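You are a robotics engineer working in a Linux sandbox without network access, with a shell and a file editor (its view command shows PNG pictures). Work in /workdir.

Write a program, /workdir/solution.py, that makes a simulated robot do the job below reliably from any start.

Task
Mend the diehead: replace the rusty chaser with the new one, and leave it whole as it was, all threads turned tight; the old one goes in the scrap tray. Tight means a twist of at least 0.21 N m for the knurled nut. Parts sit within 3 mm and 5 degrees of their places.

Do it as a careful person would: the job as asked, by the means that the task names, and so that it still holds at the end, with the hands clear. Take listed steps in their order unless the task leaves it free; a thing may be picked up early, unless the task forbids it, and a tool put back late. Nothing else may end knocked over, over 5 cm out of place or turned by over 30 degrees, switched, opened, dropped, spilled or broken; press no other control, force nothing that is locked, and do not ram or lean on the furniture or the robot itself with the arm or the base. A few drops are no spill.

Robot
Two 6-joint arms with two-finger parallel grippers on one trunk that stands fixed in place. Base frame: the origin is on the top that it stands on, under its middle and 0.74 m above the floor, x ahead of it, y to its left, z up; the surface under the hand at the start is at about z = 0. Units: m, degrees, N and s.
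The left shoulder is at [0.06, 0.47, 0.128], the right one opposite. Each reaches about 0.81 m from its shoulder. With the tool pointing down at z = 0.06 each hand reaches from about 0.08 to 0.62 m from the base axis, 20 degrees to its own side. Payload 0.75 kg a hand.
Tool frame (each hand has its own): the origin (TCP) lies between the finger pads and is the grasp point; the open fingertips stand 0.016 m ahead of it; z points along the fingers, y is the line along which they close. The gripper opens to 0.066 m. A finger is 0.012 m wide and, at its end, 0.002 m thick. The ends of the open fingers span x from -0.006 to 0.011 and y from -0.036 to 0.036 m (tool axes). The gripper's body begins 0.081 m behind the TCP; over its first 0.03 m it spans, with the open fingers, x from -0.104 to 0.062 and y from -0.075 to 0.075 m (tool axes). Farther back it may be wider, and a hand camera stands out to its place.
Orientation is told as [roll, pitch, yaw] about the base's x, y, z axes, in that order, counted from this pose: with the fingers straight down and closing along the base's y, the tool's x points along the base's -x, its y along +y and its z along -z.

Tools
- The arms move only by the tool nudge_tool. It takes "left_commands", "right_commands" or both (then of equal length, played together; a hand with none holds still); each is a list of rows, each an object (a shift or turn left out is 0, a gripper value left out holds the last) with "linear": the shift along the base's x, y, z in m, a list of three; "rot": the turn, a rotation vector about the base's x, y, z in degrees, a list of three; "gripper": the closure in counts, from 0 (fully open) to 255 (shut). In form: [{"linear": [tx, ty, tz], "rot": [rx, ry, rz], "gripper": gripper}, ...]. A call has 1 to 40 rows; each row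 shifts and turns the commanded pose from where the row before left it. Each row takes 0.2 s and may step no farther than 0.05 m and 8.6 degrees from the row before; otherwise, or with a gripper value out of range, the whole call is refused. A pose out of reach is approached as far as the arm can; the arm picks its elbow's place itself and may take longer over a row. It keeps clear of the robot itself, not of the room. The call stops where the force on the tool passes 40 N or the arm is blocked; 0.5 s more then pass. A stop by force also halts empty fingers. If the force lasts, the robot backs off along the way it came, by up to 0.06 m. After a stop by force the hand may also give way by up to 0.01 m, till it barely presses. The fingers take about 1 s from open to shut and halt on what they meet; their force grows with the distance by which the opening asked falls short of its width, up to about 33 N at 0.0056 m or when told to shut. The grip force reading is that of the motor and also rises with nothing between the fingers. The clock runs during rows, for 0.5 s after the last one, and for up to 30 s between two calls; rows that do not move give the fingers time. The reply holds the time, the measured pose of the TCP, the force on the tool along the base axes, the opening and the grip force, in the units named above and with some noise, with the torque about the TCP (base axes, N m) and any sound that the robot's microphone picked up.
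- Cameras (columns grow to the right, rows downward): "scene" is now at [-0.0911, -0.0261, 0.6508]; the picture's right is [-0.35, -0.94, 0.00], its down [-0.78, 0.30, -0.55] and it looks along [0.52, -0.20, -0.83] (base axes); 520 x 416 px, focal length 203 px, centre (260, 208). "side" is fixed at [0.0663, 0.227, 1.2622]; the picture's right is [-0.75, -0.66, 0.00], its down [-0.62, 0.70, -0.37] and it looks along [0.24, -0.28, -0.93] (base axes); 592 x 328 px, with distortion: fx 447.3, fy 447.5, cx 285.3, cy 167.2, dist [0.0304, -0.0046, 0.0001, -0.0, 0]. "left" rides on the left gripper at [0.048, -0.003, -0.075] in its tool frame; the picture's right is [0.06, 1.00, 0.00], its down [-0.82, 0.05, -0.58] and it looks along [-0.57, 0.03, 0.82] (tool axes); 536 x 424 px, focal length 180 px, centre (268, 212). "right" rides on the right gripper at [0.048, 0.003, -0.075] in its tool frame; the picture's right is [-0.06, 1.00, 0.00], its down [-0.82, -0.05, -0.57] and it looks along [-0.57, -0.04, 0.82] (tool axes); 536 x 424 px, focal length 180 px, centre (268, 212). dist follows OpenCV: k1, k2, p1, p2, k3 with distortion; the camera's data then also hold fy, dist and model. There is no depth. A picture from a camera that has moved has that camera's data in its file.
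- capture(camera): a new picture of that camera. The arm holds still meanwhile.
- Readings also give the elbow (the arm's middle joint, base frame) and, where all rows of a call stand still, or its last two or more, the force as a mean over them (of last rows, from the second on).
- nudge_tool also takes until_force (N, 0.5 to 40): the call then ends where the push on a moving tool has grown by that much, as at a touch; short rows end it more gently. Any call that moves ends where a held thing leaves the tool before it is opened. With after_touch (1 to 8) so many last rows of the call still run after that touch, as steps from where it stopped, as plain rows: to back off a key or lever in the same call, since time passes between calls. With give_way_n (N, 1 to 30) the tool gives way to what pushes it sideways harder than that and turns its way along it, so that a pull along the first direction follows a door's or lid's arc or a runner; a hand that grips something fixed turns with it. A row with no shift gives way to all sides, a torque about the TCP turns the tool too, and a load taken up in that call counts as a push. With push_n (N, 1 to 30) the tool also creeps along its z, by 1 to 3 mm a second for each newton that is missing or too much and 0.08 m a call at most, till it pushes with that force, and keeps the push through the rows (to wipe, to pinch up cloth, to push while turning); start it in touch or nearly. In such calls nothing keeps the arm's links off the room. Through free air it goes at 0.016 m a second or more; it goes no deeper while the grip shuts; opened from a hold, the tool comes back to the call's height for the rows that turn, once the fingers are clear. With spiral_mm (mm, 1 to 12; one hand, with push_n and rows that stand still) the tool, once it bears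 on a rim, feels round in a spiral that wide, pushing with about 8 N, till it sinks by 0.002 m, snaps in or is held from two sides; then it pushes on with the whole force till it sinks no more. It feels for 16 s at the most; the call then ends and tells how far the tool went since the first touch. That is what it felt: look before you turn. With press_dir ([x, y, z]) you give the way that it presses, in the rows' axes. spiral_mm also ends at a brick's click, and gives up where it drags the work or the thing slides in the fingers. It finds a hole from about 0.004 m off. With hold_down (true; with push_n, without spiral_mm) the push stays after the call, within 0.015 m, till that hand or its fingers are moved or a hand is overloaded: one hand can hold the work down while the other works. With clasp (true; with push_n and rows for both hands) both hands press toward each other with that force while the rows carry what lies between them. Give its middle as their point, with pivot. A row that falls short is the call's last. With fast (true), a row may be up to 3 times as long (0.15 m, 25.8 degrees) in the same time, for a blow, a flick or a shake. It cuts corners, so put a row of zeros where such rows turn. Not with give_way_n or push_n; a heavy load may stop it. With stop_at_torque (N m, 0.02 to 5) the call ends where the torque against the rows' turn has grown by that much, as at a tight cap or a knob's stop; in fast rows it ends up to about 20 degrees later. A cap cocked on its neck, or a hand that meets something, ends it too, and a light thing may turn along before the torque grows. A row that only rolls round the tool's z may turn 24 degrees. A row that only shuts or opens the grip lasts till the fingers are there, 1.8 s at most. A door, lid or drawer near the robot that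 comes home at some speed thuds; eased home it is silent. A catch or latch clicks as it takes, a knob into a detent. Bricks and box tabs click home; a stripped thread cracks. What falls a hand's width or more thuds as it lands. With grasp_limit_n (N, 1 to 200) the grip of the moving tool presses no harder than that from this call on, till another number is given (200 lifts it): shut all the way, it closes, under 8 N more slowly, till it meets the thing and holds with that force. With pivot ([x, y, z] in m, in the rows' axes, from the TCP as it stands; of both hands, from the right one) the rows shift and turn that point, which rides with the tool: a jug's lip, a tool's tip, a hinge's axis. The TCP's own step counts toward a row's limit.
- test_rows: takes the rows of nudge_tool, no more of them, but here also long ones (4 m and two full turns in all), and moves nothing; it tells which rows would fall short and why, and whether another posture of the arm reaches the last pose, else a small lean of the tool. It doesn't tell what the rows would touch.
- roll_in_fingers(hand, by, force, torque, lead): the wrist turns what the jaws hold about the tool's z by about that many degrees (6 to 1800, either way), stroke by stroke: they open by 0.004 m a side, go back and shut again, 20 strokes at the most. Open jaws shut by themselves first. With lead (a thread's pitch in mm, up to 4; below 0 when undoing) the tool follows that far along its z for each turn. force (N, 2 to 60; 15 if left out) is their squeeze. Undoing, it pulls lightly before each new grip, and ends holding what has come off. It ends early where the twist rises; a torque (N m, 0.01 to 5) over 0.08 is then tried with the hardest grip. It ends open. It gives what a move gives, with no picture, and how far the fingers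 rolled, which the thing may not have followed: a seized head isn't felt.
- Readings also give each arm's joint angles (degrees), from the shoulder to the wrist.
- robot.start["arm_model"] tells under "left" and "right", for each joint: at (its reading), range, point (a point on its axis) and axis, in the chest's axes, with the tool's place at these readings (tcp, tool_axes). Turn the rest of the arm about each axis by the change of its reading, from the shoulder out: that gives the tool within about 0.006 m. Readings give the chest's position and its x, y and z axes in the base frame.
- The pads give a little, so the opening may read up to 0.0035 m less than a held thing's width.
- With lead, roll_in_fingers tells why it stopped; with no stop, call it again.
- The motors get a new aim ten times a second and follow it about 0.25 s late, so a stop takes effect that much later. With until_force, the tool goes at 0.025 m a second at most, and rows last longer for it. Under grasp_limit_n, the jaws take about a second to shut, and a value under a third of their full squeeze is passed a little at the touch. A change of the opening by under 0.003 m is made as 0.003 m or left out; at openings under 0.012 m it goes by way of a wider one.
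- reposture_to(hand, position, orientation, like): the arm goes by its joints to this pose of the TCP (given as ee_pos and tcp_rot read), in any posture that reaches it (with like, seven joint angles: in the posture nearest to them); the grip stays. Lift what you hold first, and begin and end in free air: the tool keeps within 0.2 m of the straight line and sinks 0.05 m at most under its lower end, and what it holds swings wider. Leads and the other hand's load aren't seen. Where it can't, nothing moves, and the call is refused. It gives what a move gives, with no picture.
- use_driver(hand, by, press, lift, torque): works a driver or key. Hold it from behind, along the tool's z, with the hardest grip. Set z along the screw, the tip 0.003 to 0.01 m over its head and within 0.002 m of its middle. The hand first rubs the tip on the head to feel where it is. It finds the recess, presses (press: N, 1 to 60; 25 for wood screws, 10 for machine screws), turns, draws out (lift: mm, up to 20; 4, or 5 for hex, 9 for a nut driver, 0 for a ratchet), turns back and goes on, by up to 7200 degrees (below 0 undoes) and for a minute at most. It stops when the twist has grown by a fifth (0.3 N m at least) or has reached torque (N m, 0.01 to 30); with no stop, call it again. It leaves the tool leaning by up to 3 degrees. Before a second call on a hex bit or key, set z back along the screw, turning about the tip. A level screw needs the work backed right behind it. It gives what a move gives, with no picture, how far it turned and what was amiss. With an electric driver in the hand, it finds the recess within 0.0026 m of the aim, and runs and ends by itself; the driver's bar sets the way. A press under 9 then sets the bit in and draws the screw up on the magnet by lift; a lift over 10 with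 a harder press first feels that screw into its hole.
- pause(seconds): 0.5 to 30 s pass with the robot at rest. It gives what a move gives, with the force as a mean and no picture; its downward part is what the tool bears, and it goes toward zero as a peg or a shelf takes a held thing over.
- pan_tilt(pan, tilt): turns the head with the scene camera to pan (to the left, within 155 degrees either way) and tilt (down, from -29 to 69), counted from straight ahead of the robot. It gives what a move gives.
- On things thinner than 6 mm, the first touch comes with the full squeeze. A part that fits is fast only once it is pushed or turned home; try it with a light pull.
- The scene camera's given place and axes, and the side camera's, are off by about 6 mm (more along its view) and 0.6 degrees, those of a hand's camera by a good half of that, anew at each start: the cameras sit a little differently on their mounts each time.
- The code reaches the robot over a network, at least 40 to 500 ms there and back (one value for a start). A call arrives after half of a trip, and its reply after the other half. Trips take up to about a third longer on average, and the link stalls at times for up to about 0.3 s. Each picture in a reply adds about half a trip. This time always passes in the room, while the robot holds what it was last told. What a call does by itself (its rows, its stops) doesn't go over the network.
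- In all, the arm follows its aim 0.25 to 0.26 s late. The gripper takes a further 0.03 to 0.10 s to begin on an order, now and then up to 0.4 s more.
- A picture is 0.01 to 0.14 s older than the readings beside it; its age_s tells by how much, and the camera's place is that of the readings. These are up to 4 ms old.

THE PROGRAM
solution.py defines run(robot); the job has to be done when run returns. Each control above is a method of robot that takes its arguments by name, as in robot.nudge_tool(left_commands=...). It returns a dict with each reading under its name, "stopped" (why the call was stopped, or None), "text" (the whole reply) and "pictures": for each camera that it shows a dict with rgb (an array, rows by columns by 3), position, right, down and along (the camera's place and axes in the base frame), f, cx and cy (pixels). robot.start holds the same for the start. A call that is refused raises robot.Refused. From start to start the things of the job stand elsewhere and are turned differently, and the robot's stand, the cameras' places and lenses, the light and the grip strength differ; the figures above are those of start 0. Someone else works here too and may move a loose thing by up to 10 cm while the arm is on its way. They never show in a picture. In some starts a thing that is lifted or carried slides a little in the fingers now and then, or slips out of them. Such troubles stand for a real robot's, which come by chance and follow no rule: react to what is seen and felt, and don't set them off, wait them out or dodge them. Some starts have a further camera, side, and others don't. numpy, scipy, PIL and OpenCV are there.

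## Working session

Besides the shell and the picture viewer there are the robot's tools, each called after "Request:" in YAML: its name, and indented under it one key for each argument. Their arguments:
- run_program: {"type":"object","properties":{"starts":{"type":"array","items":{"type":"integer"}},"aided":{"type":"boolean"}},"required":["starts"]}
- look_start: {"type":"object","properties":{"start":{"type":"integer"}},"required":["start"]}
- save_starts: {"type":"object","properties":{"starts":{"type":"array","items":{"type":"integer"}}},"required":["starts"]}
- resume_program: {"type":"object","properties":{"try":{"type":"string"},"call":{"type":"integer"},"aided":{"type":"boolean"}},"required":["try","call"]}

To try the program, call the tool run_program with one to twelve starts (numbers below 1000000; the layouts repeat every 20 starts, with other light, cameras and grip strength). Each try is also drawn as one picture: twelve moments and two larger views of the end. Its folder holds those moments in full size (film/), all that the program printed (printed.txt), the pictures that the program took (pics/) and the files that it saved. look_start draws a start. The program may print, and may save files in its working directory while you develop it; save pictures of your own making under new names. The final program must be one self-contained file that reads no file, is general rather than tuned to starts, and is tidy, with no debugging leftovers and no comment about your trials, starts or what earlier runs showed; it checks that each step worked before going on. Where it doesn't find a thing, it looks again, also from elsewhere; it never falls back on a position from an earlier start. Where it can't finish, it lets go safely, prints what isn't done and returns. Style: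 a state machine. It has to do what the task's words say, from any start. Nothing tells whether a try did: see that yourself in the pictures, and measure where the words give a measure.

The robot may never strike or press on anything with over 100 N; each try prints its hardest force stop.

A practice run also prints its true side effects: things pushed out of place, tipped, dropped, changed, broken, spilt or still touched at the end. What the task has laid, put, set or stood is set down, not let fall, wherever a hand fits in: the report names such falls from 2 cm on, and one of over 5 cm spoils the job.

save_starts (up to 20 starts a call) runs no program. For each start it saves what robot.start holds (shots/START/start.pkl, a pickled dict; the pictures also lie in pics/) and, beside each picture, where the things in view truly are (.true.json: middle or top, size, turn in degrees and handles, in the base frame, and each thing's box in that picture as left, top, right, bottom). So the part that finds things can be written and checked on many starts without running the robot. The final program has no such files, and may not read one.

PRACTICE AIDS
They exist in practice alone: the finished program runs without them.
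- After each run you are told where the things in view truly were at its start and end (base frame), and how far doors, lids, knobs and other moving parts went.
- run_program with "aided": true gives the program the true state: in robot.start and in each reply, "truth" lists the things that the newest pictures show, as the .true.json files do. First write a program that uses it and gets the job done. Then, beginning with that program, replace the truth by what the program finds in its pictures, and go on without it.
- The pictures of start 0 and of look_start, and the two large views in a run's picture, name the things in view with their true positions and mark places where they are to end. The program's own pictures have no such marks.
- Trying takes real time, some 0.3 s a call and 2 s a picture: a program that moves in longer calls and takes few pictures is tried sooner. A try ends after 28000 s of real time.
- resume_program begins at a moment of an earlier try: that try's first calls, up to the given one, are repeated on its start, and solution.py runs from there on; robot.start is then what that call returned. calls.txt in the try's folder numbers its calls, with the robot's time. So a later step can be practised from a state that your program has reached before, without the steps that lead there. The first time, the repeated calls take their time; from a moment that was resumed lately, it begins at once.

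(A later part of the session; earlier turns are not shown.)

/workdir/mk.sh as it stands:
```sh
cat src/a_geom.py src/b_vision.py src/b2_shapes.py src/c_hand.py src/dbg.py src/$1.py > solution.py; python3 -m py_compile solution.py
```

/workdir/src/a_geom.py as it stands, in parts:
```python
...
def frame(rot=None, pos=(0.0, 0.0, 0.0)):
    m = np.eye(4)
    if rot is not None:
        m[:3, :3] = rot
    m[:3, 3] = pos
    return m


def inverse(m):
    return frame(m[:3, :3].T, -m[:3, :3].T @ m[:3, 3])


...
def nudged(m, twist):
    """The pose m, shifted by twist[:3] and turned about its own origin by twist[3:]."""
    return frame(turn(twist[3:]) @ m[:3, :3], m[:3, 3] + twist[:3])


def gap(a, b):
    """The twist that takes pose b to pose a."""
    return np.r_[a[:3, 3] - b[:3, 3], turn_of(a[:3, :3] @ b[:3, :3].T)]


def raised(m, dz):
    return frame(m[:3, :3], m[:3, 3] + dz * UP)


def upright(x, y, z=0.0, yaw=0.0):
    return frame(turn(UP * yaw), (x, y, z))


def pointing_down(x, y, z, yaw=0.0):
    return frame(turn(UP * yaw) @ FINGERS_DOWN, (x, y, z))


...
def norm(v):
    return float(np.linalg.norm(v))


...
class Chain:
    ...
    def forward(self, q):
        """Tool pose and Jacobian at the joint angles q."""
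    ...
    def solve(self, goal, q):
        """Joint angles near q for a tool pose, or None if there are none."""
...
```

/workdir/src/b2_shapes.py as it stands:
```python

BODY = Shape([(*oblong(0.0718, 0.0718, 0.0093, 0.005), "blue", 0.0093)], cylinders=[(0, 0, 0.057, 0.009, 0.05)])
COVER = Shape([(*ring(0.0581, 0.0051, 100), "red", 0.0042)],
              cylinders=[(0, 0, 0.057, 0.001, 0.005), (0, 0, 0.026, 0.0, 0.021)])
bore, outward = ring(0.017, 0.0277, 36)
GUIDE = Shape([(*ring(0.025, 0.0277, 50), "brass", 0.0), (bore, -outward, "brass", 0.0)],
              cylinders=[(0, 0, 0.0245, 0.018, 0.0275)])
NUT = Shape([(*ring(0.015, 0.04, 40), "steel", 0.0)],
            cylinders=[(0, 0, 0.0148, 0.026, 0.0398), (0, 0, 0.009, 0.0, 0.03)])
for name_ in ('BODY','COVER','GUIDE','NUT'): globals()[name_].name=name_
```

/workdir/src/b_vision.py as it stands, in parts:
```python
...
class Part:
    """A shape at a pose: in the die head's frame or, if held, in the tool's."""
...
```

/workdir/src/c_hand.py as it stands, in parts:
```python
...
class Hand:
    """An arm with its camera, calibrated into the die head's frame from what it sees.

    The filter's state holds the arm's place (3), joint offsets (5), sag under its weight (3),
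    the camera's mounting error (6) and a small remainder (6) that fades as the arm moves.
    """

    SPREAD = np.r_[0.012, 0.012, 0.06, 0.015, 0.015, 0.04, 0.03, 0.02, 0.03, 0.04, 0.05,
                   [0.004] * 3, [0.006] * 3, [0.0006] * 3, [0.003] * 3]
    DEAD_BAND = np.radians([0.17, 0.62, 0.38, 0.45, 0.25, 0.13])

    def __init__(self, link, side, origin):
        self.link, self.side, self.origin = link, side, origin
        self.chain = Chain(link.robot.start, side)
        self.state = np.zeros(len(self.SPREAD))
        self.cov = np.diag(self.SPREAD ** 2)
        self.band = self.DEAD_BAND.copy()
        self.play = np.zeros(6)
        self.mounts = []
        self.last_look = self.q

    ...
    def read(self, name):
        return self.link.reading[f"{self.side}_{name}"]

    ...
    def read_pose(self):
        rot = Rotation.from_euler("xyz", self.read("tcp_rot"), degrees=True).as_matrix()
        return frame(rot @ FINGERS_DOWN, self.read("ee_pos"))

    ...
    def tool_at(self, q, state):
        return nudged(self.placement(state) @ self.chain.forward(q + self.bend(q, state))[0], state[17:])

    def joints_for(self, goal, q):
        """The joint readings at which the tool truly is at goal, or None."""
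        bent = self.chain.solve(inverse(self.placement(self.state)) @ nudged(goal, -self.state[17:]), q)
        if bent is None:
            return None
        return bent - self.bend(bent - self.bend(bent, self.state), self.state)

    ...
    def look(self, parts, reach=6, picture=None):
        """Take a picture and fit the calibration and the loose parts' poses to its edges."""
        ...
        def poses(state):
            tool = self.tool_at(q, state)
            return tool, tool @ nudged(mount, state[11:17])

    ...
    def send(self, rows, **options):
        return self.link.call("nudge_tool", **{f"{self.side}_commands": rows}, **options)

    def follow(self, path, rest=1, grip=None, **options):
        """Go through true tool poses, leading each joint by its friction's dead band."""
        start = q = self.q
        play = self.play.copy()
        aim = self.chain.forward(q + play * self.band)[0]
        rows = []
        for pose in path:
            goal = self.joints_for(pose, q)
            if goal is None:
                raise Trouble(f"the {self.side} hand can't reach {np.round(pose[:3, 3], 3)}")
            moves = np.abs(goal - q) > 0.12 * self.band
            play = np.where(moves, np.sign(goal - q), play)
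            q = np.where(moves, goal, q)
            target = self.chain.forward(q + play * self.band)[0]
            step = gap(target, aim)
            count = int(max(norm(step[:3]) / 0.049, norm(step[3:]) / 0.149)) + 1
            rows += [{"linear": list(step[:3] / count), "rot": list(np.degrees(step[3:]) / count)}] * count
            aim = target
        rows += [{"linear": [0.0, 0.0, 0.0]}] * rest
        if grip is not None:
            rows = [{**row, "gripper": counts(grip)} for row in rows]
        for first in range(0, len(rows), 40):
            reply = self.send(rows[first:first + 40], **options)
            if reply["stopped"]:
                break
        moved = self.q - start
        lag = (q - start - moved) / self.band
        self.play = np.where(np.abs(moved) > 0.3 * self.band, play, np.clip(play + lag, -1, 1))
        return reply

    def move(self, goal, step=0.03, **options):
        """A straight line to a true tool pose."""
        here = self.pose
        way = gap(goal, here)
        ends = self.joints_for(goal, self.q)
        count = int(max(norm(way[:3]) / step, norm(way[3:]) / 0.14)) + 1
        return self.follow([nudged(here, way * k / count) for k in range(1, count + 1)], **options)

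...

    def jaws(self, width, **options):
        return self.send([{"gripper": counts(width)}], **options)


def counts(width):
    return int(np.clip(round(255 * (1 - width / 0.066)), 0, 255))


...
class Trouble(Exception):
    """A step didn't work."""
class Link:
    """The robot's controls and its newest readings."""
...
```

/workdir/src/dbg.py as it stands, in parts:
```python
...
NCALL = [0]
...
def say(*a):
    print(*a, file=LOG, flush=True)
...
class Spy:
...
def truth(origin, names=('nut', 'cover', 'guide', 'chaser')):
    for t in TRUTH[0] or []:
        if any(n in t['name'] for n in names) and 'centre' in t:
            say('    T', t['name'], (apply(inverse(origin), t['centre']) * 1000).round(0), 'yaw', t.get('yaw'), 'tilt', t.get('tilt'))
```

```bash
cd /workdir && grep -v '^  \[[0-9]*\] nudge' $(ls -d runs/* | tail -1)/dbg.txt
```

```text
trial 0 [ 0.    0.18  1.6   0.   -1.78 -0.  ]
   [1.7 2.8 2.9] [ 0.32  0.34 -1.15 -1.08  0.31  0.57]
   [ 0.  -1.   0.3] [ 0.05 -0.25  0.38 -0.23 -0.13 -0.11]
   [-0.6  0.1 -0.1] [-0.   -0.09  0.17  0.17 -0.16  0.01]
   [-0.1  1.   0. ] [ 0.04  0.43 -0.76  0.01  0.54  0.05]
   [ 1.2 -2.1  2.1] [-0.18 -0.55  0.57 -0.04 -0.12 -0.17]
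   [ 0.5  0.9 -1.1] [-0.03  0.09  0.06  0.   -0.36  0.  ]
  d [ 0.6  0.8 -0.5] [-0.04  0.06 -0.01  0.   -0.26  0.09]
  d [-0.6  1.1 -3.2] [ 0.09  0.35  0.01  0.02 -0.29  0.21]
  d [-1.4  1.6 -1.8] [ 0.21  0.44 -0.42 -0.04  0.12  0.33]
  d [-1.2  1.1 -2. ] [ 0.17  0.43 -0.36 -0.02  0.16  0.3 ]
trial 1 [ 0.    0.26  1.48  0.   -1.74 -0.  ]
   [ 3.  -0.2  6.1] [-0.56 -0.33 -0.61  0.62  0.44 -0.79]
   [-0.   0.5 -0.3] [ 0.01 -0.07  0.19  0.05 -0.34 -0.08]
   [-0.4  0.3 -1. ] [-0.07  0.35 -0.4   0.33  0.4   0.02]
   [-0.7 -1.8 -2. ] [ 0.1  -0.26  0.82 -0.23 -0.39  0.34]
   [0.3 0.  2.3] [-0.02 -0.37  0.19 -0.02 -0.24 -0.19]
   [ 0.2  0.3 -0.8] [ 0.01  0.27 -0.3  -0.04  0.23 -0.17]
  d [-0.5  0.1  0. ] [ 0.08  0.16 -0.28 -0.03  0.33 -0.02]
  d [-0.4  0.5 -0.1] [ 0.09  0.31 -0.51 -0.05  0.47 -0.01]
  d [-0.2  0.8 -0.1] [ 0.08  0.36 -0.61 -0.05  0.49 -0.02]
  d [-0.2  0.7  0.1] [ 0.07  0.32 -0.57 -0.04  0.48 -0.03]
trial 2 [ 0.    0.25  1.49  0.   -1.74 -0.  ]
   [ 2.8  0.6 17.2] [-0.39 -1.21 -1.21  0.3   0.89 -0.13]
   [-0.  -0.1  3. ] [-0.04 -0.59  0.43  0.1  -0.45 -0.28]
   [-0.2 -0.2  1.3] [-0.04 -0.13 -0.02  0.14  0.09  0.04]
   [-1.6 -0.3 -1.4] [ 0.23  0.12  0.06 -0.17  0.16  0.24]
   [2.  0.9 1.3] [-0.26  0.15 -0.51  0.21  0.13 -0.1 ]
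   [-0.2  0.5  0.7] [ 0.15 -0.23  0.26 -0.27 -0.41 -0.24]
  d [-0.6 -0.4  0.5] [ 0.15 -0.24  0.31 -0.27 -0.19  0.27]
  d [-0.8 -0.8  0.5] [ 0.13 -0.3   0.42 -0.2  -0.19  0.25]
  d [-1.  -1.4  0.4] [ 0.13 -0.42  0.64 -0.2  -0.27  0.25]
  d [-1.3 -1.9  0.7] [ 0.14 -0.6   0.91 -0.2  -0.4   0.26]
trial 3 [ 0.    0.25  1.49  0.   -1.74 -0.  ]
   [ 3.  -0.   5.6] [-0.16 -0.39 -0.4  -0.43  0.22 -0.16]
   [-0.8  0.3 -1.1] [ 0.    0.03  0.16  0.24 -0.21 -0.16]
   [ 1.6  0.2 -0.2] [-0.19  0.25 -0.4   0.06  0.26  0.28]
   [-2.   0.8  0.6] [ 0.28  0.   -0.12 -0.1   0.07  0.15]
   [ 1.3 -1.3  0.3] [-0.21 -0.11  0.13  0.06  0.1  -0.35]
   [-0.8 -1.4  1.3] [ 0.06 -0.5   0.61 -0.05 -0.23  0.13]
  d [-0.6 -0.4  0.5] [ 0.07 -0.24  0.31 -0.05 -0.19  0.14]
  d [-0.6 -0.7  0.6] [ 0.06 -0.32  0.43 -0.05 -0.24  0.13]
  d [-0.5 -0.1 -0.4] [ 0.07 -0.12  0.29 -0.05 -0.27  0.14]
  d [-0.7  0.4 -0.4] [ 0.1  -0.03  0.13 -0.05 -0.22  0.26]
trial 4 [ 0.    0.23  1.53  0.   -1.75 -0.  ]
   [ 1.7  1.8 15.9] [ 0.27 -0.81 -1.63 -1.03  1.12  0.15]
   [-1.  -0.3  1.1] [ 0.05 -0.27  0.26  0.11 -0.13  0.08]
   [ 0.6  0.  -1.3] [ 0.02  0.1   0.08 -0.21 -0.16  0.07]
   [-0.4 -0.5  0.3] [-0.02 -0.17  0.23  0.12 -0.09  0.02]
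   [ 0.4  0.7 -0.5] [ 0.01  0.27 -0.36 -0.08  0.16 -0.14]
   [ 0.4 -0.9  1.1] [-0.1  -0.26  0.24  0.08 -0.06 -0.16]
  d [ 0.1 -0.5  1.3] [-0.06 -0.19  0.07  0.09  0.04 -0.03]
  d [-0.3 -1.3  1. ] [-0.02 -0.28  0.3   0.03  0.05  0.  ]
  d [-0.6 -1.9  0.5] [-0.01 -0.45  0.68  0.03 -0.21  0.01]
  d [-0.4 -2.1  1.6] [-0.04 -0.55  0.66  0.02 -0.12 -0.01]
trial 5 [ 0.    0.32  1.4   0.   -1.71 -0.  ]
   [1.1 2.  4.6] [-0.22  0.08 -1.02  0.46  0.57  0.02]
   [-0.  -0.7  1.5] [ 0.02 -0.29  0.2  -0.11 -0.02 -0.15]
   [-1.1  0.8 -0.5] [ 0.17 -0.16  0.36 -0.06 -0.54  0.08]
   [ 1.7 -0.5 -0.5] [-0.26  0.19 -0.22  0.16  0.24 -0.17]
   [-1.2 -0.3 -2.8] [ 0.1   0.19  0.23  0.06 -0.08  0.17]
   [0.4 0.3 3.1] [ 0.07 -0.34 -0.02 -0.25 -0.07 -0.  ]
  d [-0.1  0.3  1.6] [ 0.1  -0.2   0.03 -0.19 -0.08  0.02]
  d [-0.1  1.1  3.6] [ 0.14 -0.31 -0.17 -0.23 -0.04  0.06]
  d [-0.1  0.7  2.6] [ 0.13 -0.3   0.01 -0.24 -0.14  0.06]
  d [-0.3  0.3  2.7] [ 0.14 -0.41  0.17 -0.24 -0.2   0.06]
t: 140.5
left_ee_pos: [0.1987, 0.3028, 0.2563]
left_tcp_rot: [-0.5, -0.4, -0.1]
left_contact_force: [1.9, -1.7, 0.4]
left_moment: [-0.07, -0.06, 0.02]
left_width: 0.066
left_gripper_force: 0.1
left_joint angles: [50.4, -27.0, 0.0, 110.5, 0.0, 95.9, 50.2]
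left_elbow: [0.0069, 0.534, 0.4219]
right_ee_pos: [0.2171, 0.0556, 0.1807]
right_tcp_rot: [-0.6, 0.3, -10.9]
right_contact_force: [-0.5, -2.7, -0.2]
right_moment: [0.1, -0.05, -0.03]
right_width: 0.066
right_gripper_force: 0.1
right_joint angles: [73.3, 52.5, 0.0, 14.5, 0.3, 113.6, 84.2]
right_elbow: [0.1388, -0.2068, 0.2628]
right hand out of reach, approached as far as the arm can: row 2 (row 2: the arm is stretched; short by 0.035 m and 0.0 degrees)
right joints allow a turn about the tool's z of: [90.0, -260.0]
chest position: [0.0001, 0.0, 0.1278]
chest axes: [[1.0, 0.0, 0.0], [0.0, 1.0, 0.0], [0.0, 0.0, 1.0]]
head pan, tilt: [-20.7, 56.5]
{'stopped': None, 't': 140.5, 'left_ee_pos': [0.1987, 0.3028, 0.2563], 'left_tcp_rot': [-0.5, -0.4, -0.1], 'left_contact_force': [1.9, -1.7, 0.4], 'left_moment': [-0.07, -0.06, 0.02], 'left_width': 0.066, 'left_gripper_force': 0.1, 'left_joint angles': [50.4, -27.0, 0.0, 110.5, 0.0, 95.9, 50.2], 'left_elbow': [0.0069, 0.534, 0.4219], 'right_ee_pos': [0.2171, 0.0556, 0.1807], 'right_tcp_rot': [-0.6, 0.3, -10.9], 'right_contact_force': [-0.5, -2.7, -0.2], 'right_moment': [0.1, -0.05, -0.03], 'right_width': 0.066, 'right_gripper_force': 0.1, 'right_joint angles': [73.3, 52.5, 0.0, 14.5, 0.3, 113.6, 84.2], 'right_elbow': [0.1388, -0.2068, 0.2628], 'right hand out of reach, approached as far as the arm can': 'row 2 (row 2: the arm is stretched; short by 0.035 m and 0.0 degrees)', "right joints allow a turn about the tool's z of": [90.0, -260.0], 'chest position': [0.0001, 0.0, 0.1278], 'chest axes': [[1.0, 0.0, 0.0], [0.0, 1.0, 0.0], [0.0, 0.0, 1.0]], 'head pan, tilt': [-20.7, 56.5], 'truth': [{'name': 'chaser', 'centre': [0.381, -0.091, 0.045], 'size': [0.036, 0.014, 0.03], 'yaw': -45.0, 'tilt': 0, 'foot_top_z': [0.03, 0.06]}, {'name':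 'chaser', 'centre': [0.381, -0.043, 0.045], 'size': [0.036, 0.014, 0.03], 'yaw': 45.0, 'tilt': 0, 'foot_top_z': [0.03, 0.06]}, {'name': 'new chaser', 'centre': [0.265, -0.078, 0.015], 'size': [0.036, 0.014, 0.03], 'yaw': -21.0, 'tilt': 0, 'foot_top_z': [0.0, 0.03]}, {'name': 'die head cover', 'centre': [0.357, -0.067, 0.07], 'size': [0.115, 0.116, 0.021], 'yaw': -90.0, 'tilt': 0, 'foot_top_z': [0.06, 0.081]}, {'name': 'pipe guide', 'centre': [0.357, -0.067, 0.077], 'size': [0.05, 0.05, 0.028], 'yaw': -90.0, 'tilt': 0, 'foot_top_z': [0.063, 0.091]}, {'name': 'knurled nut', 'centre': [0.357, -0.022, 0.086], 'size': [0.029, 0.029, 0.04], 'yaw': -90.0, 'tilt': 0, 'foot_top_z': [0.066, 0.106]}, {'name': 'knurled nut', 'centre': [0.357, -0.112, 0.086], 'size': [0.029, 0.029, 0.04], 'yaw': -90.0, 'tilt': 0, 'foot_top_z': [0.066, 0.106]}, {'name': 'scrap tray', 'top': [0.405, -0.219, 0.004], 'size': [0.124, 0.094], 'yaw': 15.0}, {'name': 'planet pin', 'centre': [0.25, 0.135, 0.036], 'size': [0.016, 0.016, 0.044], 'yaw': -90.0, 'tilt': 0, 'foot_top_z': [0.014, 0.058]}, {'name': 'planet pin', 'centre': [0.25, 0.182, 0.036], 'size': [0.016, 0.016, 0.044], 'yaw': -90.0, 'tilt': 0, 'foot_top_z': [0.014, 0.058]}, {'name': 'taper shank', 'centre': [0.337, 0.19, 0.047], 'size': [0.024, 0.024, 0.072], 'yaw': -90.0, 'tilt': 0, 'foot_top_z': [0.011, 0.083]}, {'name': 'planet pin', 'centre': [0.25, 0.229, 0.036], 'size': [0.016, 0.016, 0.044], 'yaw': -90.0, 'tilt': 0, 'foot_top_z': [0.014, 0.058]}, {'name': 'rod buffer', 'centre': [0.25, 0.282, 0.023], 'size': [0.022, 0.022, 0.024], 'yaw': -90.0, 'tilt': 0, 'foot_top_z': [0.011, 0.035]}, {'name': 'thrust collar', 'centre': [0.25, 0.338, 0.016], 'size': [0.026, 0.026, 0.01], 'yaw': -90.0, 'tilt': 0, 'foot_top_z': [0.011, 0.021]}, {'name': 'stop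 rod', 'centre': [0.424, 0.15, 0.059], 'size': [0.026, 0.026, 0.086], 'yaw': -90.0, 'tilt': 0, 'foot_top_z': [0.016, 0.102]}, {'name': 'flanged bush', 'centre': [0.25, 0.396, 0.021], 'size': [0.025, 0.025, 0.02], 'yaw': -90.0, 'tilt': 0, 'foot_top_z': [0.011, 0.031]}], 'pictures': {}}
```

```bash
cd /workdir && cat > src/e4.py <<'EOF'
def run(robot):
    link=Link(Spy(robot)); origin=np.eye(4)
    h=Hand(link,'left',origin); h.move(pointing_down(0.2,0.3,0.25))
    h=Hand(link,'right',origin); h.band*=1e-9; h.move(pointing_down(0.22,-0.05,0.2))
    G=pointing_down(0.22,0.02,0.12); h.move(G)
    Z=[{"linear":[0,0,0]}]
    def rep(name,rows,n=12,**kw):
        o=[];t=link.reading['t']
        for i in range(n):
            h.send(rows,**kw); o.append(gap(h.read_pose,G)*np.r_[[1000]*3,[57.3]*3])
        say(name,'dt %.2f'%((link.reading['t']-t)/n)); 
        for r in np.array(o).T: say('    ',' '.join('%6.1f'%v for v in r))
    def L(v,n=1): return [{"linear":list(np.array(v)/1000/n)}]*n
    v=np.array([10,-10,15])
    rep('wiggle fast',L(v)+Z+L(-v)+Z)
    rep('wiggle slow',L(v,4)+Z+L(-v,8)+Z)
    rep('wiggle slow, long rest',L(v,4)+Z+L(-v,8)+Z*6)
    rep('zero',Z)
    rep('1mm down',L([0,0,-1])+Z,20)
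    rep('1mm x',L([1,0,0])+Z,20)
    rep('0.3mm x',L([.3,0,0])+Z,20)
    rep('1mm -y',L([0,-1,0])+Z,20)
EOF
sh mk.sh e4
```

```text
(no output)
```

Request:
run_program:
  starts: [0]
  aided: true

```text
start 0: the program ran to its end; ended at 217 s after 131 calls; force stops 0; side effects: none; picture: runs/010_start0/film.png
truly, at the start (base frame, m): chaser middle [0.381, -0.091, 0.045], turned -45.0 degrees; chaser middle [0.381, -0.043, 0.045], turned 45.0 degrees; new chaser middle [0.265, -0.078, 0.015], turned -21.0 degrees; die head cover middle [0.357, -0.067, 0.07], turned -90.0 degrees; pipe guide middle [0.357, -0.067, 0.077], turned -90.0 degrees; knurled nut middle [0.357, -0.022, 0.086], turned -90.0 degrees; knurled nut middle [0.357, -0.112, 0.086], turned -90.0 degrees; scrap tray top [0.405, -0.219, 0.004], turned 15.0 degrees; stop rod middle [0.424, 0.15, 0.059], turned -90.0 degrees; taper shank middle [0.337, 0.19, 0.047], turned -90.0 degrees; planet pin middle [0.25, 0.135, 0.036], turned -90.0 degrees; planet pin middle [0.25, 0.182, 0.036], turned -90.0 degrees; sun gear spindle middle [0.424, 0.23, 0.058], turned -90.0 degrees; scrap tray middle [0.405, -0.219, 0.015], turned 15.0 degrees; planet pin middle [0.25, 0.229, 0.036], turned -90.0 degrees; blue banded die middle [0.27, -0.36, 0.011], turned -90.0 degrees
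truly, at the end (base frame, m): chaser middle [0.381, -0.091, 0.045], turned -45.0 degrees; new chaser middle [0.265, -0.078, 0.015], turned -21.0 degrees; die head cover middle [0.357, -0.067, 0.07], turned -90.0 degrees; pipe guide middle [0.357, -0.067, 0.077], turned -90.0 degrees; knurled nut middle [0.357, -0.022, 0.086], turned -90.0 degrees; knurled nut middle [0.357, -0.112, 0.086], turned -90.0 degrees; rusty chaser middle [0.333, -0.043, 0.045], turned 135.0 degrees; scrap tray top [0.405, -0.219, 0.004], turned 15.0 degrees; planet pin middle [0.25, 0.135, 0.036], turned -90.0 degrees; planet pin middle [0.25, 0.182, 0.036], turned -90.0 degrees; taper shank middle [0.337, 0.19, 0.047], turned -90.0 degrees; stop rod middle [0.424, 0.15, 0.059], turned -90.0 degrees; planet pin middle [0.25, 0.229, 0.036], turned -90.0 degrees; rod buffer middle [0.25, 0.282, 0.023], turned -90.0 degrees; thrust collar middle [0.25, 0.338, 0.016], turned -90.0 degrees; flanged bush middle [0.25, 0.396, 0.021], turned -90.0 degrees
```

```bash
cd /workdir && grep -v '^  \[[0-9]*\] nudge' $(ls -d runs/* | tail -1)/dbg.txt
```

```text
wiggle fast dt 1.49
       -1.2   -1.4   -0.3   -0.2   -0.4   -0.2    0.2    0.1   -0.7   -1.8   -1.0   -0.9
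       -0.1    0.4    0.2    0.7    1.7    0.2    0.5    1.5    1.7    1.2    1.0    2.4
        0.4    0.8    0.1   -0.4    0.4    0.9    2.0    2.0    0.8    0.2    0.9    1.0
        0.0    0.2    0.1    0.0    0.3    0.0    0.2    0.4    0.3    0.0    0.0    0.4
       -0.1   -0.2   -0.2   -0.1   -0.2   -0.1   -0.2   -0.3   -0.2   -0.1   -0.1   -0.3
        0.0    0.0    0.0    0.0    0.1    0.0    0.0    0.0    0.0    0.0    0.0    0.0
wiggle slow dt 3.48
        1.9    1.4    2.6    3.3    3.1    3.4    4.5    4.5    5.1    6.0    6.3    6.1
        1.3    1.3    0.1    0.2   -0.1   -0.9   -1.1   -0.7   -2.3   -1.4   -3.1   -3.5
        1.7    1.3    1.8    2.3    2.7    1.5    1.6    1.7    1.9    2.3    1.7    1.8
        0.4    0.4    0.3    0.6    0.6    0.4    0.4    0.6    0.4    0.7    0.4    0.4
       -0.3   -0.3   -0.2   -0.3   -0.3   -0.3   -0.3   -0.3   -0.3   -0.4   -0.3   -0.3
       -0.1   -0.1   -0.2   -0.1   -0.1   -0.1   -0.2   -0.2   -0.1   -0.2   -0.2   -0.1
wiggle slow, long rest dt 4.48
        6.5    6.5    7.2    8.0    8.5    8.9    9.2    9.5    9.7   10.8   10.9   11.5
       -3.1   -4.2   -4.1   -4.5   -4.8   -4.6   -5.1   -6.1   -6.1   -7.3   -7.3   -7.5
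        1.4    1.5    1.1    1.9    2.0    1.7    2.2    2.3    2.6    1.6    1.6    1.1
        0.5    0.3    0.3    0.6    0.6    0.6    0.6    0.6    0.7    0.5    0.6    0.5
       -0.3   -0.2   -0.2   -0.3   -0.3   -0.3   -0.3   -0.3   -0.4   -0.3   -0.3   -0.3
       -0.2   -0.2   -0.2   -0.2   -0.2   -0.1   -0.1   -0.1   -0.1   -0.1   -0.1   -0.1
zero dt 0.88
       11.5   11.5   11.5   11.5   11.5   11.5   11.5   11.5   11.5   11.5   11.5   11.5
       -7.5   -7.5   -7.5   -7.5   -7.5   -7.5   -7.5   -7.5   -7.5   -7.5   -7.5   -7.5
        1.1    1.1    1.1    1.1    1.1    1.1    1.1    1.1    1.1    1.1    1.1    1.1
        0.5    0.5    0.5    0.5    0.5    0.5    0.5    0.5    0.5    0.5    0.5    0.5
       -0.3   -0.3   -0.3   -0.3   -0.3   -0.3   -0.3   -0.3   -0.3   -0.3   -0.3   -0.3
       -0.1   -0.1   -0.1   -0.1   -0.1   -0.1   -0.1   -0.1   -0.1   -0.1   -0.1   -0.1
1mm down dt 1.08
       11.5   11.8   11.9   11.6   11.5   11.6   11.8   11.8   11.9   11.7   11.0   10.8   11.1   11.3   11.1   11.2   10.9   10.7   10.7   11.2
       -7.5   -7.1   -7.1   -7.5   -7.7   -7.4   -7.5   -7.6   -6.8   -6.8   -7.0   -7.1   -6.5   -6.2   -6.7   -6.9   -7.4   -7.6   -7.6   -7.0
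        1.1    1.1    0.1   -1.3   -2.7   -2.7   -4.3   -4.8   -5.2   -5.7   -6.7   -7.7   -9.1  -10.3  -11.8  -13.0  -14.6  -16.6  -16.6  -16.5
        0.5    0.7    0.7    0.6    0.6    0.7    0.6    0.6    0.8    0.8    0.8    0.7    0.7    0.7    0.6    0.6    0.5    0.5    0.5    0.7
       -0.3   -0.4   -0.4   -0.3   -0.3   -0.4   -0.4   -0.3   -0.4   -0.4   -0.4   -0.4   -0.4   -0.4   -0.4   -0.3   -0.3   -0.3   -0.3   -0.4
       -0.1   -0.1   -0.1   -0.1   -0.1   -0.1   -0.1   -0.1   -0.1   -0.1   -0.1   -0.1   -0.1   -0.1   -0.1   -0.1   -0.1   -0.1   -0.1   -0.1
1mm x dt 1.09
       11.0   11.0   11.8   12.3   13.3   14.3   16.1   16.1   18.0   18.5   19.3   21.3   22.0   22.0   24.3   25.2   26.1   26.1   27.7   28.4
       -7.0   -7.0   -7.5   -7.9   -8.0   -7.5   -7.6   -7.6   -7.6   -7.7   -8.0   -8.3   -7.9   -7.9   -8.0   -7.8   -7.7   -7.7   -7.3   -7.4
      -17.4  -17.4  -17.7  -19.7  -19.8  -20.4  -19.9  -19.9  -20.7  -20.7  -20.7  -21.2  -20.5  -20.5  -20.3  -21.3  -21.1  -21.1  -21.0  -20.9
        0.6    0.6    0.6    0.4    0.4    0.4    0.4    0.4    0.4    0.4    0.4    0.4    0.4    0.4    0.4    0.3    0.4    0.4    0.4    0.4
       -0.3   -0.3   -0.3   -0.3   -0.3   -0.3   -0.3   -0.3   -0.3   -0.3   -0.3   -0.3   -0.3   -0.3   -0.3   -0.3   -0.3   -0.3   -0.3   -0.3
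       -0.1   -0.1   -0.2   -0.2   -0.2   -0.2   -0.2   -0.2   -0.2   -0.2   -0.2   -0.2   -0.2   -0.2   -0.2   -0.2   -0.2   -0.2   -0.2   -0.2
0.3mm x dt 1.08
       28.4   29.3   29.3   29.3   30.0   30.0   30.8   30.8   31.6   31.6   31.5   31.5   31.5   32.3   32.3   32.9   32.9   32.9   33.8   33.8
       -7.4   -7.8   -7.8   -7.8   -8.2   -8.2   -8.4   -8.4   -8.1   -8.1   -8.4   -8.4   -8.4   -8.0   -8.0   -8.3   -8.3   -8.3   -7.9   -7.9
      -20.9  -20.8  -20.8  -20.8  -20.9  -20.9  -20.9  -20.9  -20.8  -20.8  -20.7  -20.7  -20.7  -19.5  -19.5  -19.7  -19.7  -19.7  -20.5  -20.5
        0.4    0.4    0.4    0.4    0.4    0.4    0.4    0.4    0.4    0.4    0.3    0.3    0.3    0.4    0.4    0.4    0.4    0.4    0.3    0.3
       -0.3   -0.3   -0.3   -0.3   -0.3   -0.3   -0.3   -0.3   -0.3   -0.3   -0.2   -0.2   -0.2   -0.3   -0.3   -0.3   -0.3   -0.3   -0.3   -0.3
       -0.2   -0.2   -0.2   -0.2   -0.2   -0.2   -0.2   -0.2   -0.2   -0.2   -0.2   -0.2   -0.2   -0.2   -0.2   -0.2   -0.2   -0.2   -0.2   -0.2
1mm -y dt 1.08
       34.3   35.1   35.1   34.4   34.5   34.5   34.6   35.1   35.4   35.6   35.4   35.2   35.2   35.3   34.5   34.2   34.8   35.5   35.3   36.0
       -8.1   -8.4   -9.0  -11.3  -12.6  -12.6  -14.3  -14.8  -15.5  -17.4  -18.0  -18.8  -20.7  -21.3  -22.5  -23.3  -24.2  -25.4  -25.9  -26.7
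      -20.5  -20.5  -21.6  -26.1  -28.1  -28.2  -31.0  -32.0  -32.3  -32.4  -32.5  -32.4  -31.8  -32.5  -31.7  -31.7  -31.3  -30.8  -31.2  -30.8
        0.3    0.3    0.2   -0.2   -0.5   -0.5   -0.8   -0.8   -0.8   -0.8   -0.8   -0.8   -0.8   -0.8   -0.9   -0.9   -0.8   -0.8   -0.8   -0.8
       -0.3   -0.3   -0.2    0.0    0.1    0.1    0.2    0.2    0.2    0.2    0.2    0.2    0.2    0.2    0.2    0.2    0.2    0.2    0.2    0.2
       -0.2   -0.2   -0.2   -0.2   -0.2   -0.2   -0.2   -0.2   -0.2   -0.2   -0.2   -0.2   -0.2   -0.2   -0.2   -0.2   -0.2   -0.2   -0.2   -0.2
```

```bash
cd /workdir && python3 - <<'EOF'
s=open('src/c_hand.py').read()
a=s.index("    def follow(self"); b=s.index("    def jaws(self")
new='''    def drive(self, joints, rest=1, grip=None, **options):
        """Go through joint angles, leading each joint by its friction's dead band."""
        start = q = self.q
        play = self.play.copy()
        aim = self.chain.forward(q + play * self.DEAD_BAND)[0]
        rows = []
        for goal in joints:
            moves = np.abs(goal - q) > 3e-4
            play = np.where(moves, np.sign(goal - q), play)
            q = np.where(moves, goal, q)
            target = self.chain.forward(q + play * self.DEAD_BAND)[0]
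            step = gap(target, aim)
            for left in range(int(max(norm(step[:3]) / 0.048, norm(step[3:]) / 0.146)) + 1, 0, -1):
                step = gap(target, aim) / left
                shift, rot = np.round(step[:3], 4), np.round(np.degrees(step[3:]), 1)
                rows.append({"linear": shift.tolist(), "rot": rot.tolist()})
                aim = nudged(aim, np.r_[shift, np.radians(rot)])
        rows += [{"linear": [0.0, 0.0, 0.0]}] * rest
        if grip is not None:
            rows = [{**row, "gripper": counts(grip)} for row in rows]
        for first in range(0, len(rows), 40):
            reply = self.send(rows[first:first + 40], **options)
            if reply["stopped"]:
                break
        moved = self.q - start
        lag = (q - start - moved) / self.DEAD_BAND
        self.play = np.where(np.abs(moved) > 0.002, np.sign(moved), np.clip(play + lag, -1, 1))
        return reply

    def follow(self, path, **options):
        """Go through true tool poses."""
        joints = [self.q]
        for pose in path:
            joints.append(self.joints_for(pose, joints[-1]))
            if joints[-1] is None:
                raise Trouble(f"the {self.side} hand can't reach {np.round(pose[:3, 3], 3)}")
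        return self.drive(joints[1:], **options)

    def move(self, goal, step=0.03, **options):
        """A straight line to a true tool pose."""
        here = self.pose
        way = gap(goal, here)
        count = int(max(norm(way[:3]) / step, norm(way[3:]) / 0.14)) + 1
        return self.follow([nudged(here, way * k / count) for k in range(1, count + 1)], **options)

    def settle(self, goal, ahead=0.0, tolerance=0.0005, height=0.0015, lean=0.015, tries=12):
        """Small corrections till the point that far ahead of the tool rests over its place at goal."""
        tip = frame(None, (0, 0, ahead))
        for _ in range(tries):
            error = gap(goal @ tip, self.pose @ tip)
            if abs(error[2]) > height or norm(error[3:]) > lean or norm(error[:2]) > 0.004:
                self.move(goal)
            elif norm(error[:2]) > tolerance:
                q, swing = self.q, np.eye(6)[[0, 4]]
                slopes = [gap(self.tool_at(q + 1e-4 * e, self.state) @ tip, self.pose @ tip)[:2] / 1e-4 for e in swing]
                step = np.linalg.solve(np.array(slopes).T, error[:2])
                step *= np.abs(step) * np.linalg.norm(slopes, axis=1) > 0.6 * tolerance
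                self.drive([q + step @ swing])
            else:
                return True
        return False

'''
s=s[:a]+new+s[b:]
s=s.replace("[0.17, 0.62, 0.38, 0.45, 0.25, 0.13]","[0.08, 0.68, 0.33, 0.2, 0.2, 0.12]").replace("        self.band = self.DEAD_BAND.copy()\n","")
open('src/c_hand.py','w').write(s)
EOF
cat >> src/dbg.py <<'EOF'
_settle = Hand.settle
def settle(self, goal, *a, **k):
    n = NCALL[0]; ok = _settle(self, goal, *a, **k); e = gap(self.pose, goal)
    say('  settle', ok, NCALL[0] - n, (e[:3] * 1000).round(1), np.degrees(e[3:]).round(1))
    return ok
Hand.settle = settle
EOF
cat > src/e5.py <<'EOF'
def run(robot):
    c=[t['centre'] for t in robot.start['truth'] if t['name']=='die head cover'][0]
    link=Link(Spy(robot)); origin=upright(c[0],c[1])
    H={s:Hand(link,s,origin) for s in('left','right')}
    body,cover,guide,nl,nr=parts=[Part(BODY,np.eye(4)),Part(COVER,upright(0,0,0.06)),Part(GUIDE,upright(0,0,0.063)),Part(NUT,upright(0,0.045,0.066)),Part(NUT,upright(0,-0.045,0.066))]
    H['left'].move(inverse(origin)@pointing_down(0.2,0.3,0.25))
    h=H['right']
    h.move(pointing_down(-0.02,-0.02,0.19)); h.look(parts,24)
    h.move(pointing_down(0,-0.045,0.15,0.8)); h.look(parts,10)
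    Y=np.pi/2
    G=pointing_down(0,0,0.128,Y)
    h.move(G); h.look(parts); h.settle(G); h.look(parts)
    G=pointing_down(0,0,0.0985,Y)
    h.move(G,step=0.006); h.settle(G); h.look(parts)
    h.jaws(0,grasp_limit_n=20); h.look(parts); truth(origin)
    guide.pose=inverse(h.pose)@guide.pose; guide.held=True; guide.spread=np.array([.001,.001,.001,.02,.02,1e-6])
    h.move(raised(G,0.02),step=0.004); h.look(parts); truth(origin)
    h.move(raised(G,0.05),step=0.01); h.look(parts); truth(origin)
    P=pointing_down(-0.17,-0.08,0.15,Y)
    h.move(P); h.look(parts)
    P=pointing_down(-0.17,-0.08,0.0985-0.063+0.01,Y)
    h.move(P); h.settle(P); h.look(parts)
    h.move(raised(P,-0.013),step=0.003); h.look(parts); truth(origin)
    guide.pose=h.pose@guide.pose; guide.held=False
    h.jaws(0.066); h.move(raised(P,0.04)); h.look(parts);  truth(origin)
    h.move(raised(P,0.1)); parts.remove(guide)
    G=pointing_down(0,-0.045,0.135,-1.8)
    h.move(G); h.look(parts); h.settle(G); h.look(parts)
    z=0.102
    for k in range(12):
        G=pointing_down(0,-0.045,z,-1.8)
        h.move(G,step=0.008,grip=0.05); h.settle(G); h.look(parts)
        h.jaws(0,grasp_limit_n=200)
        for s in (1,-1):
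            ax=h.read_pose[:3,2]
            h.send([{"rot":list(-24*s*ax)}]*10+[{"linear":[0,0,0]}])
            if s==1:
                say('  drift',(gap(h.pose,G)[:3]*1000).round(1))
                h.jaws(0.05)
        nr.spread=np.array([.0005,.0005,.003,.01,.01,1e-6]); h.look(parts); truth(origin,('nut',))
        z=nr.pose[2,3]+0.036
EOF
sh mk.sh e5
```

```text
(no output)
```

Request:
run_program:
  starts: [0]
  aided: true

```text
start 0: the program ran to its end; ended at 243 s after 196 calls; force stops 0; side effects: none; picture: runs/011_start0/film.png
truly, at the start (base frame, m): chaser middle [0.381, -0.091, 0.045], turned -45.0 degrees; chaser middle [0.381, -0.043, 0.045], turned 45.0 degrees; new chaser middle [0.265, -0.078, 0.015], turned -21.0 degrees; die head cover middle [0.357, -0.067, 0.07], turned -90.0 degrees; pipe guide middle [0.357, -0.067, 0.077], turned -90.0 degrees; knurled nut middle [0.357, -0.022, 0.086], turned -90.0 degrees; knurled nut middle [0.357, -0.112, 0.086], turned -90.0 degrees; scrap tray top [0.405, -0.219, 0.004], turned 15.0 degrees; stop rod middle [0.424, 0.15, 0.059], turned -90.0 degrees; taper shank middle [0.337, 0.19, 0.047], turned -90.0 degrees; planet pin middle [0.25, 0.135, 0.036], turned -90.0 degrees; planet pin middle [0.25, 0.182, 0.036], turned -90.0 degrees; sun gear spindle middle [0.424, 0.23, 0.058], turned -90.0 degrees; scrap tray middle [0.405, -0.219, 0.015], turned 15.0 degrees; planet pin middle [0.25, 0.229, 0.036], turned -90.0 degrees; blue banded die middle [0.27, -0.36, 0.011], turned -90.0 degrees
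truly, at the end (base frame, m): chaser middle [0.381, -0.091, 0.045], turned -45.0 degrees; chaser middle [0.381, -0.043, 0.045], turned 45.0 degrees; new chaser middle [0.265, -0.078, 0.015], turned -21.0 degrees; chaser middle [0.333, -0.091, 0.045], turned -135.0 degrees; die head cover middle [0.357, -0.067, 0.07], turned -90.0 degrees; pipe guide middle [0.187, -0.147, 0.014], turned -90.0 degrees; knurled nut middle [0.357, -0.022, 0.086], turned -90.0 degrees; knurled nut middle [0.357, -0.112, 0.094], turned 19.0 degrees; rusty chaser middle [0.333, -0.043, 0.045], turned 135.0 degrees; scrap tray top [0.405, -0.219, 0.004], turned 15.0 degrees; scrap tray middle [0.405, -0.219, 0.015], turned 15.0 degrees; planet pin middle [0.25, 0.229, 0.036], turned -90.0 degrees; rod buffer middle [0.25, 0.282, 0.023], turned -90.0 degrees; thrust collar middle [0.25, 0.338, 0.016], turned -90.0 degrees; planet pin middle [0.25, 0.182, 0.036], turned -90.0 degrees; flanged bush middle [0.25, 0.396, 0.021], turned -90.0 degrees
```

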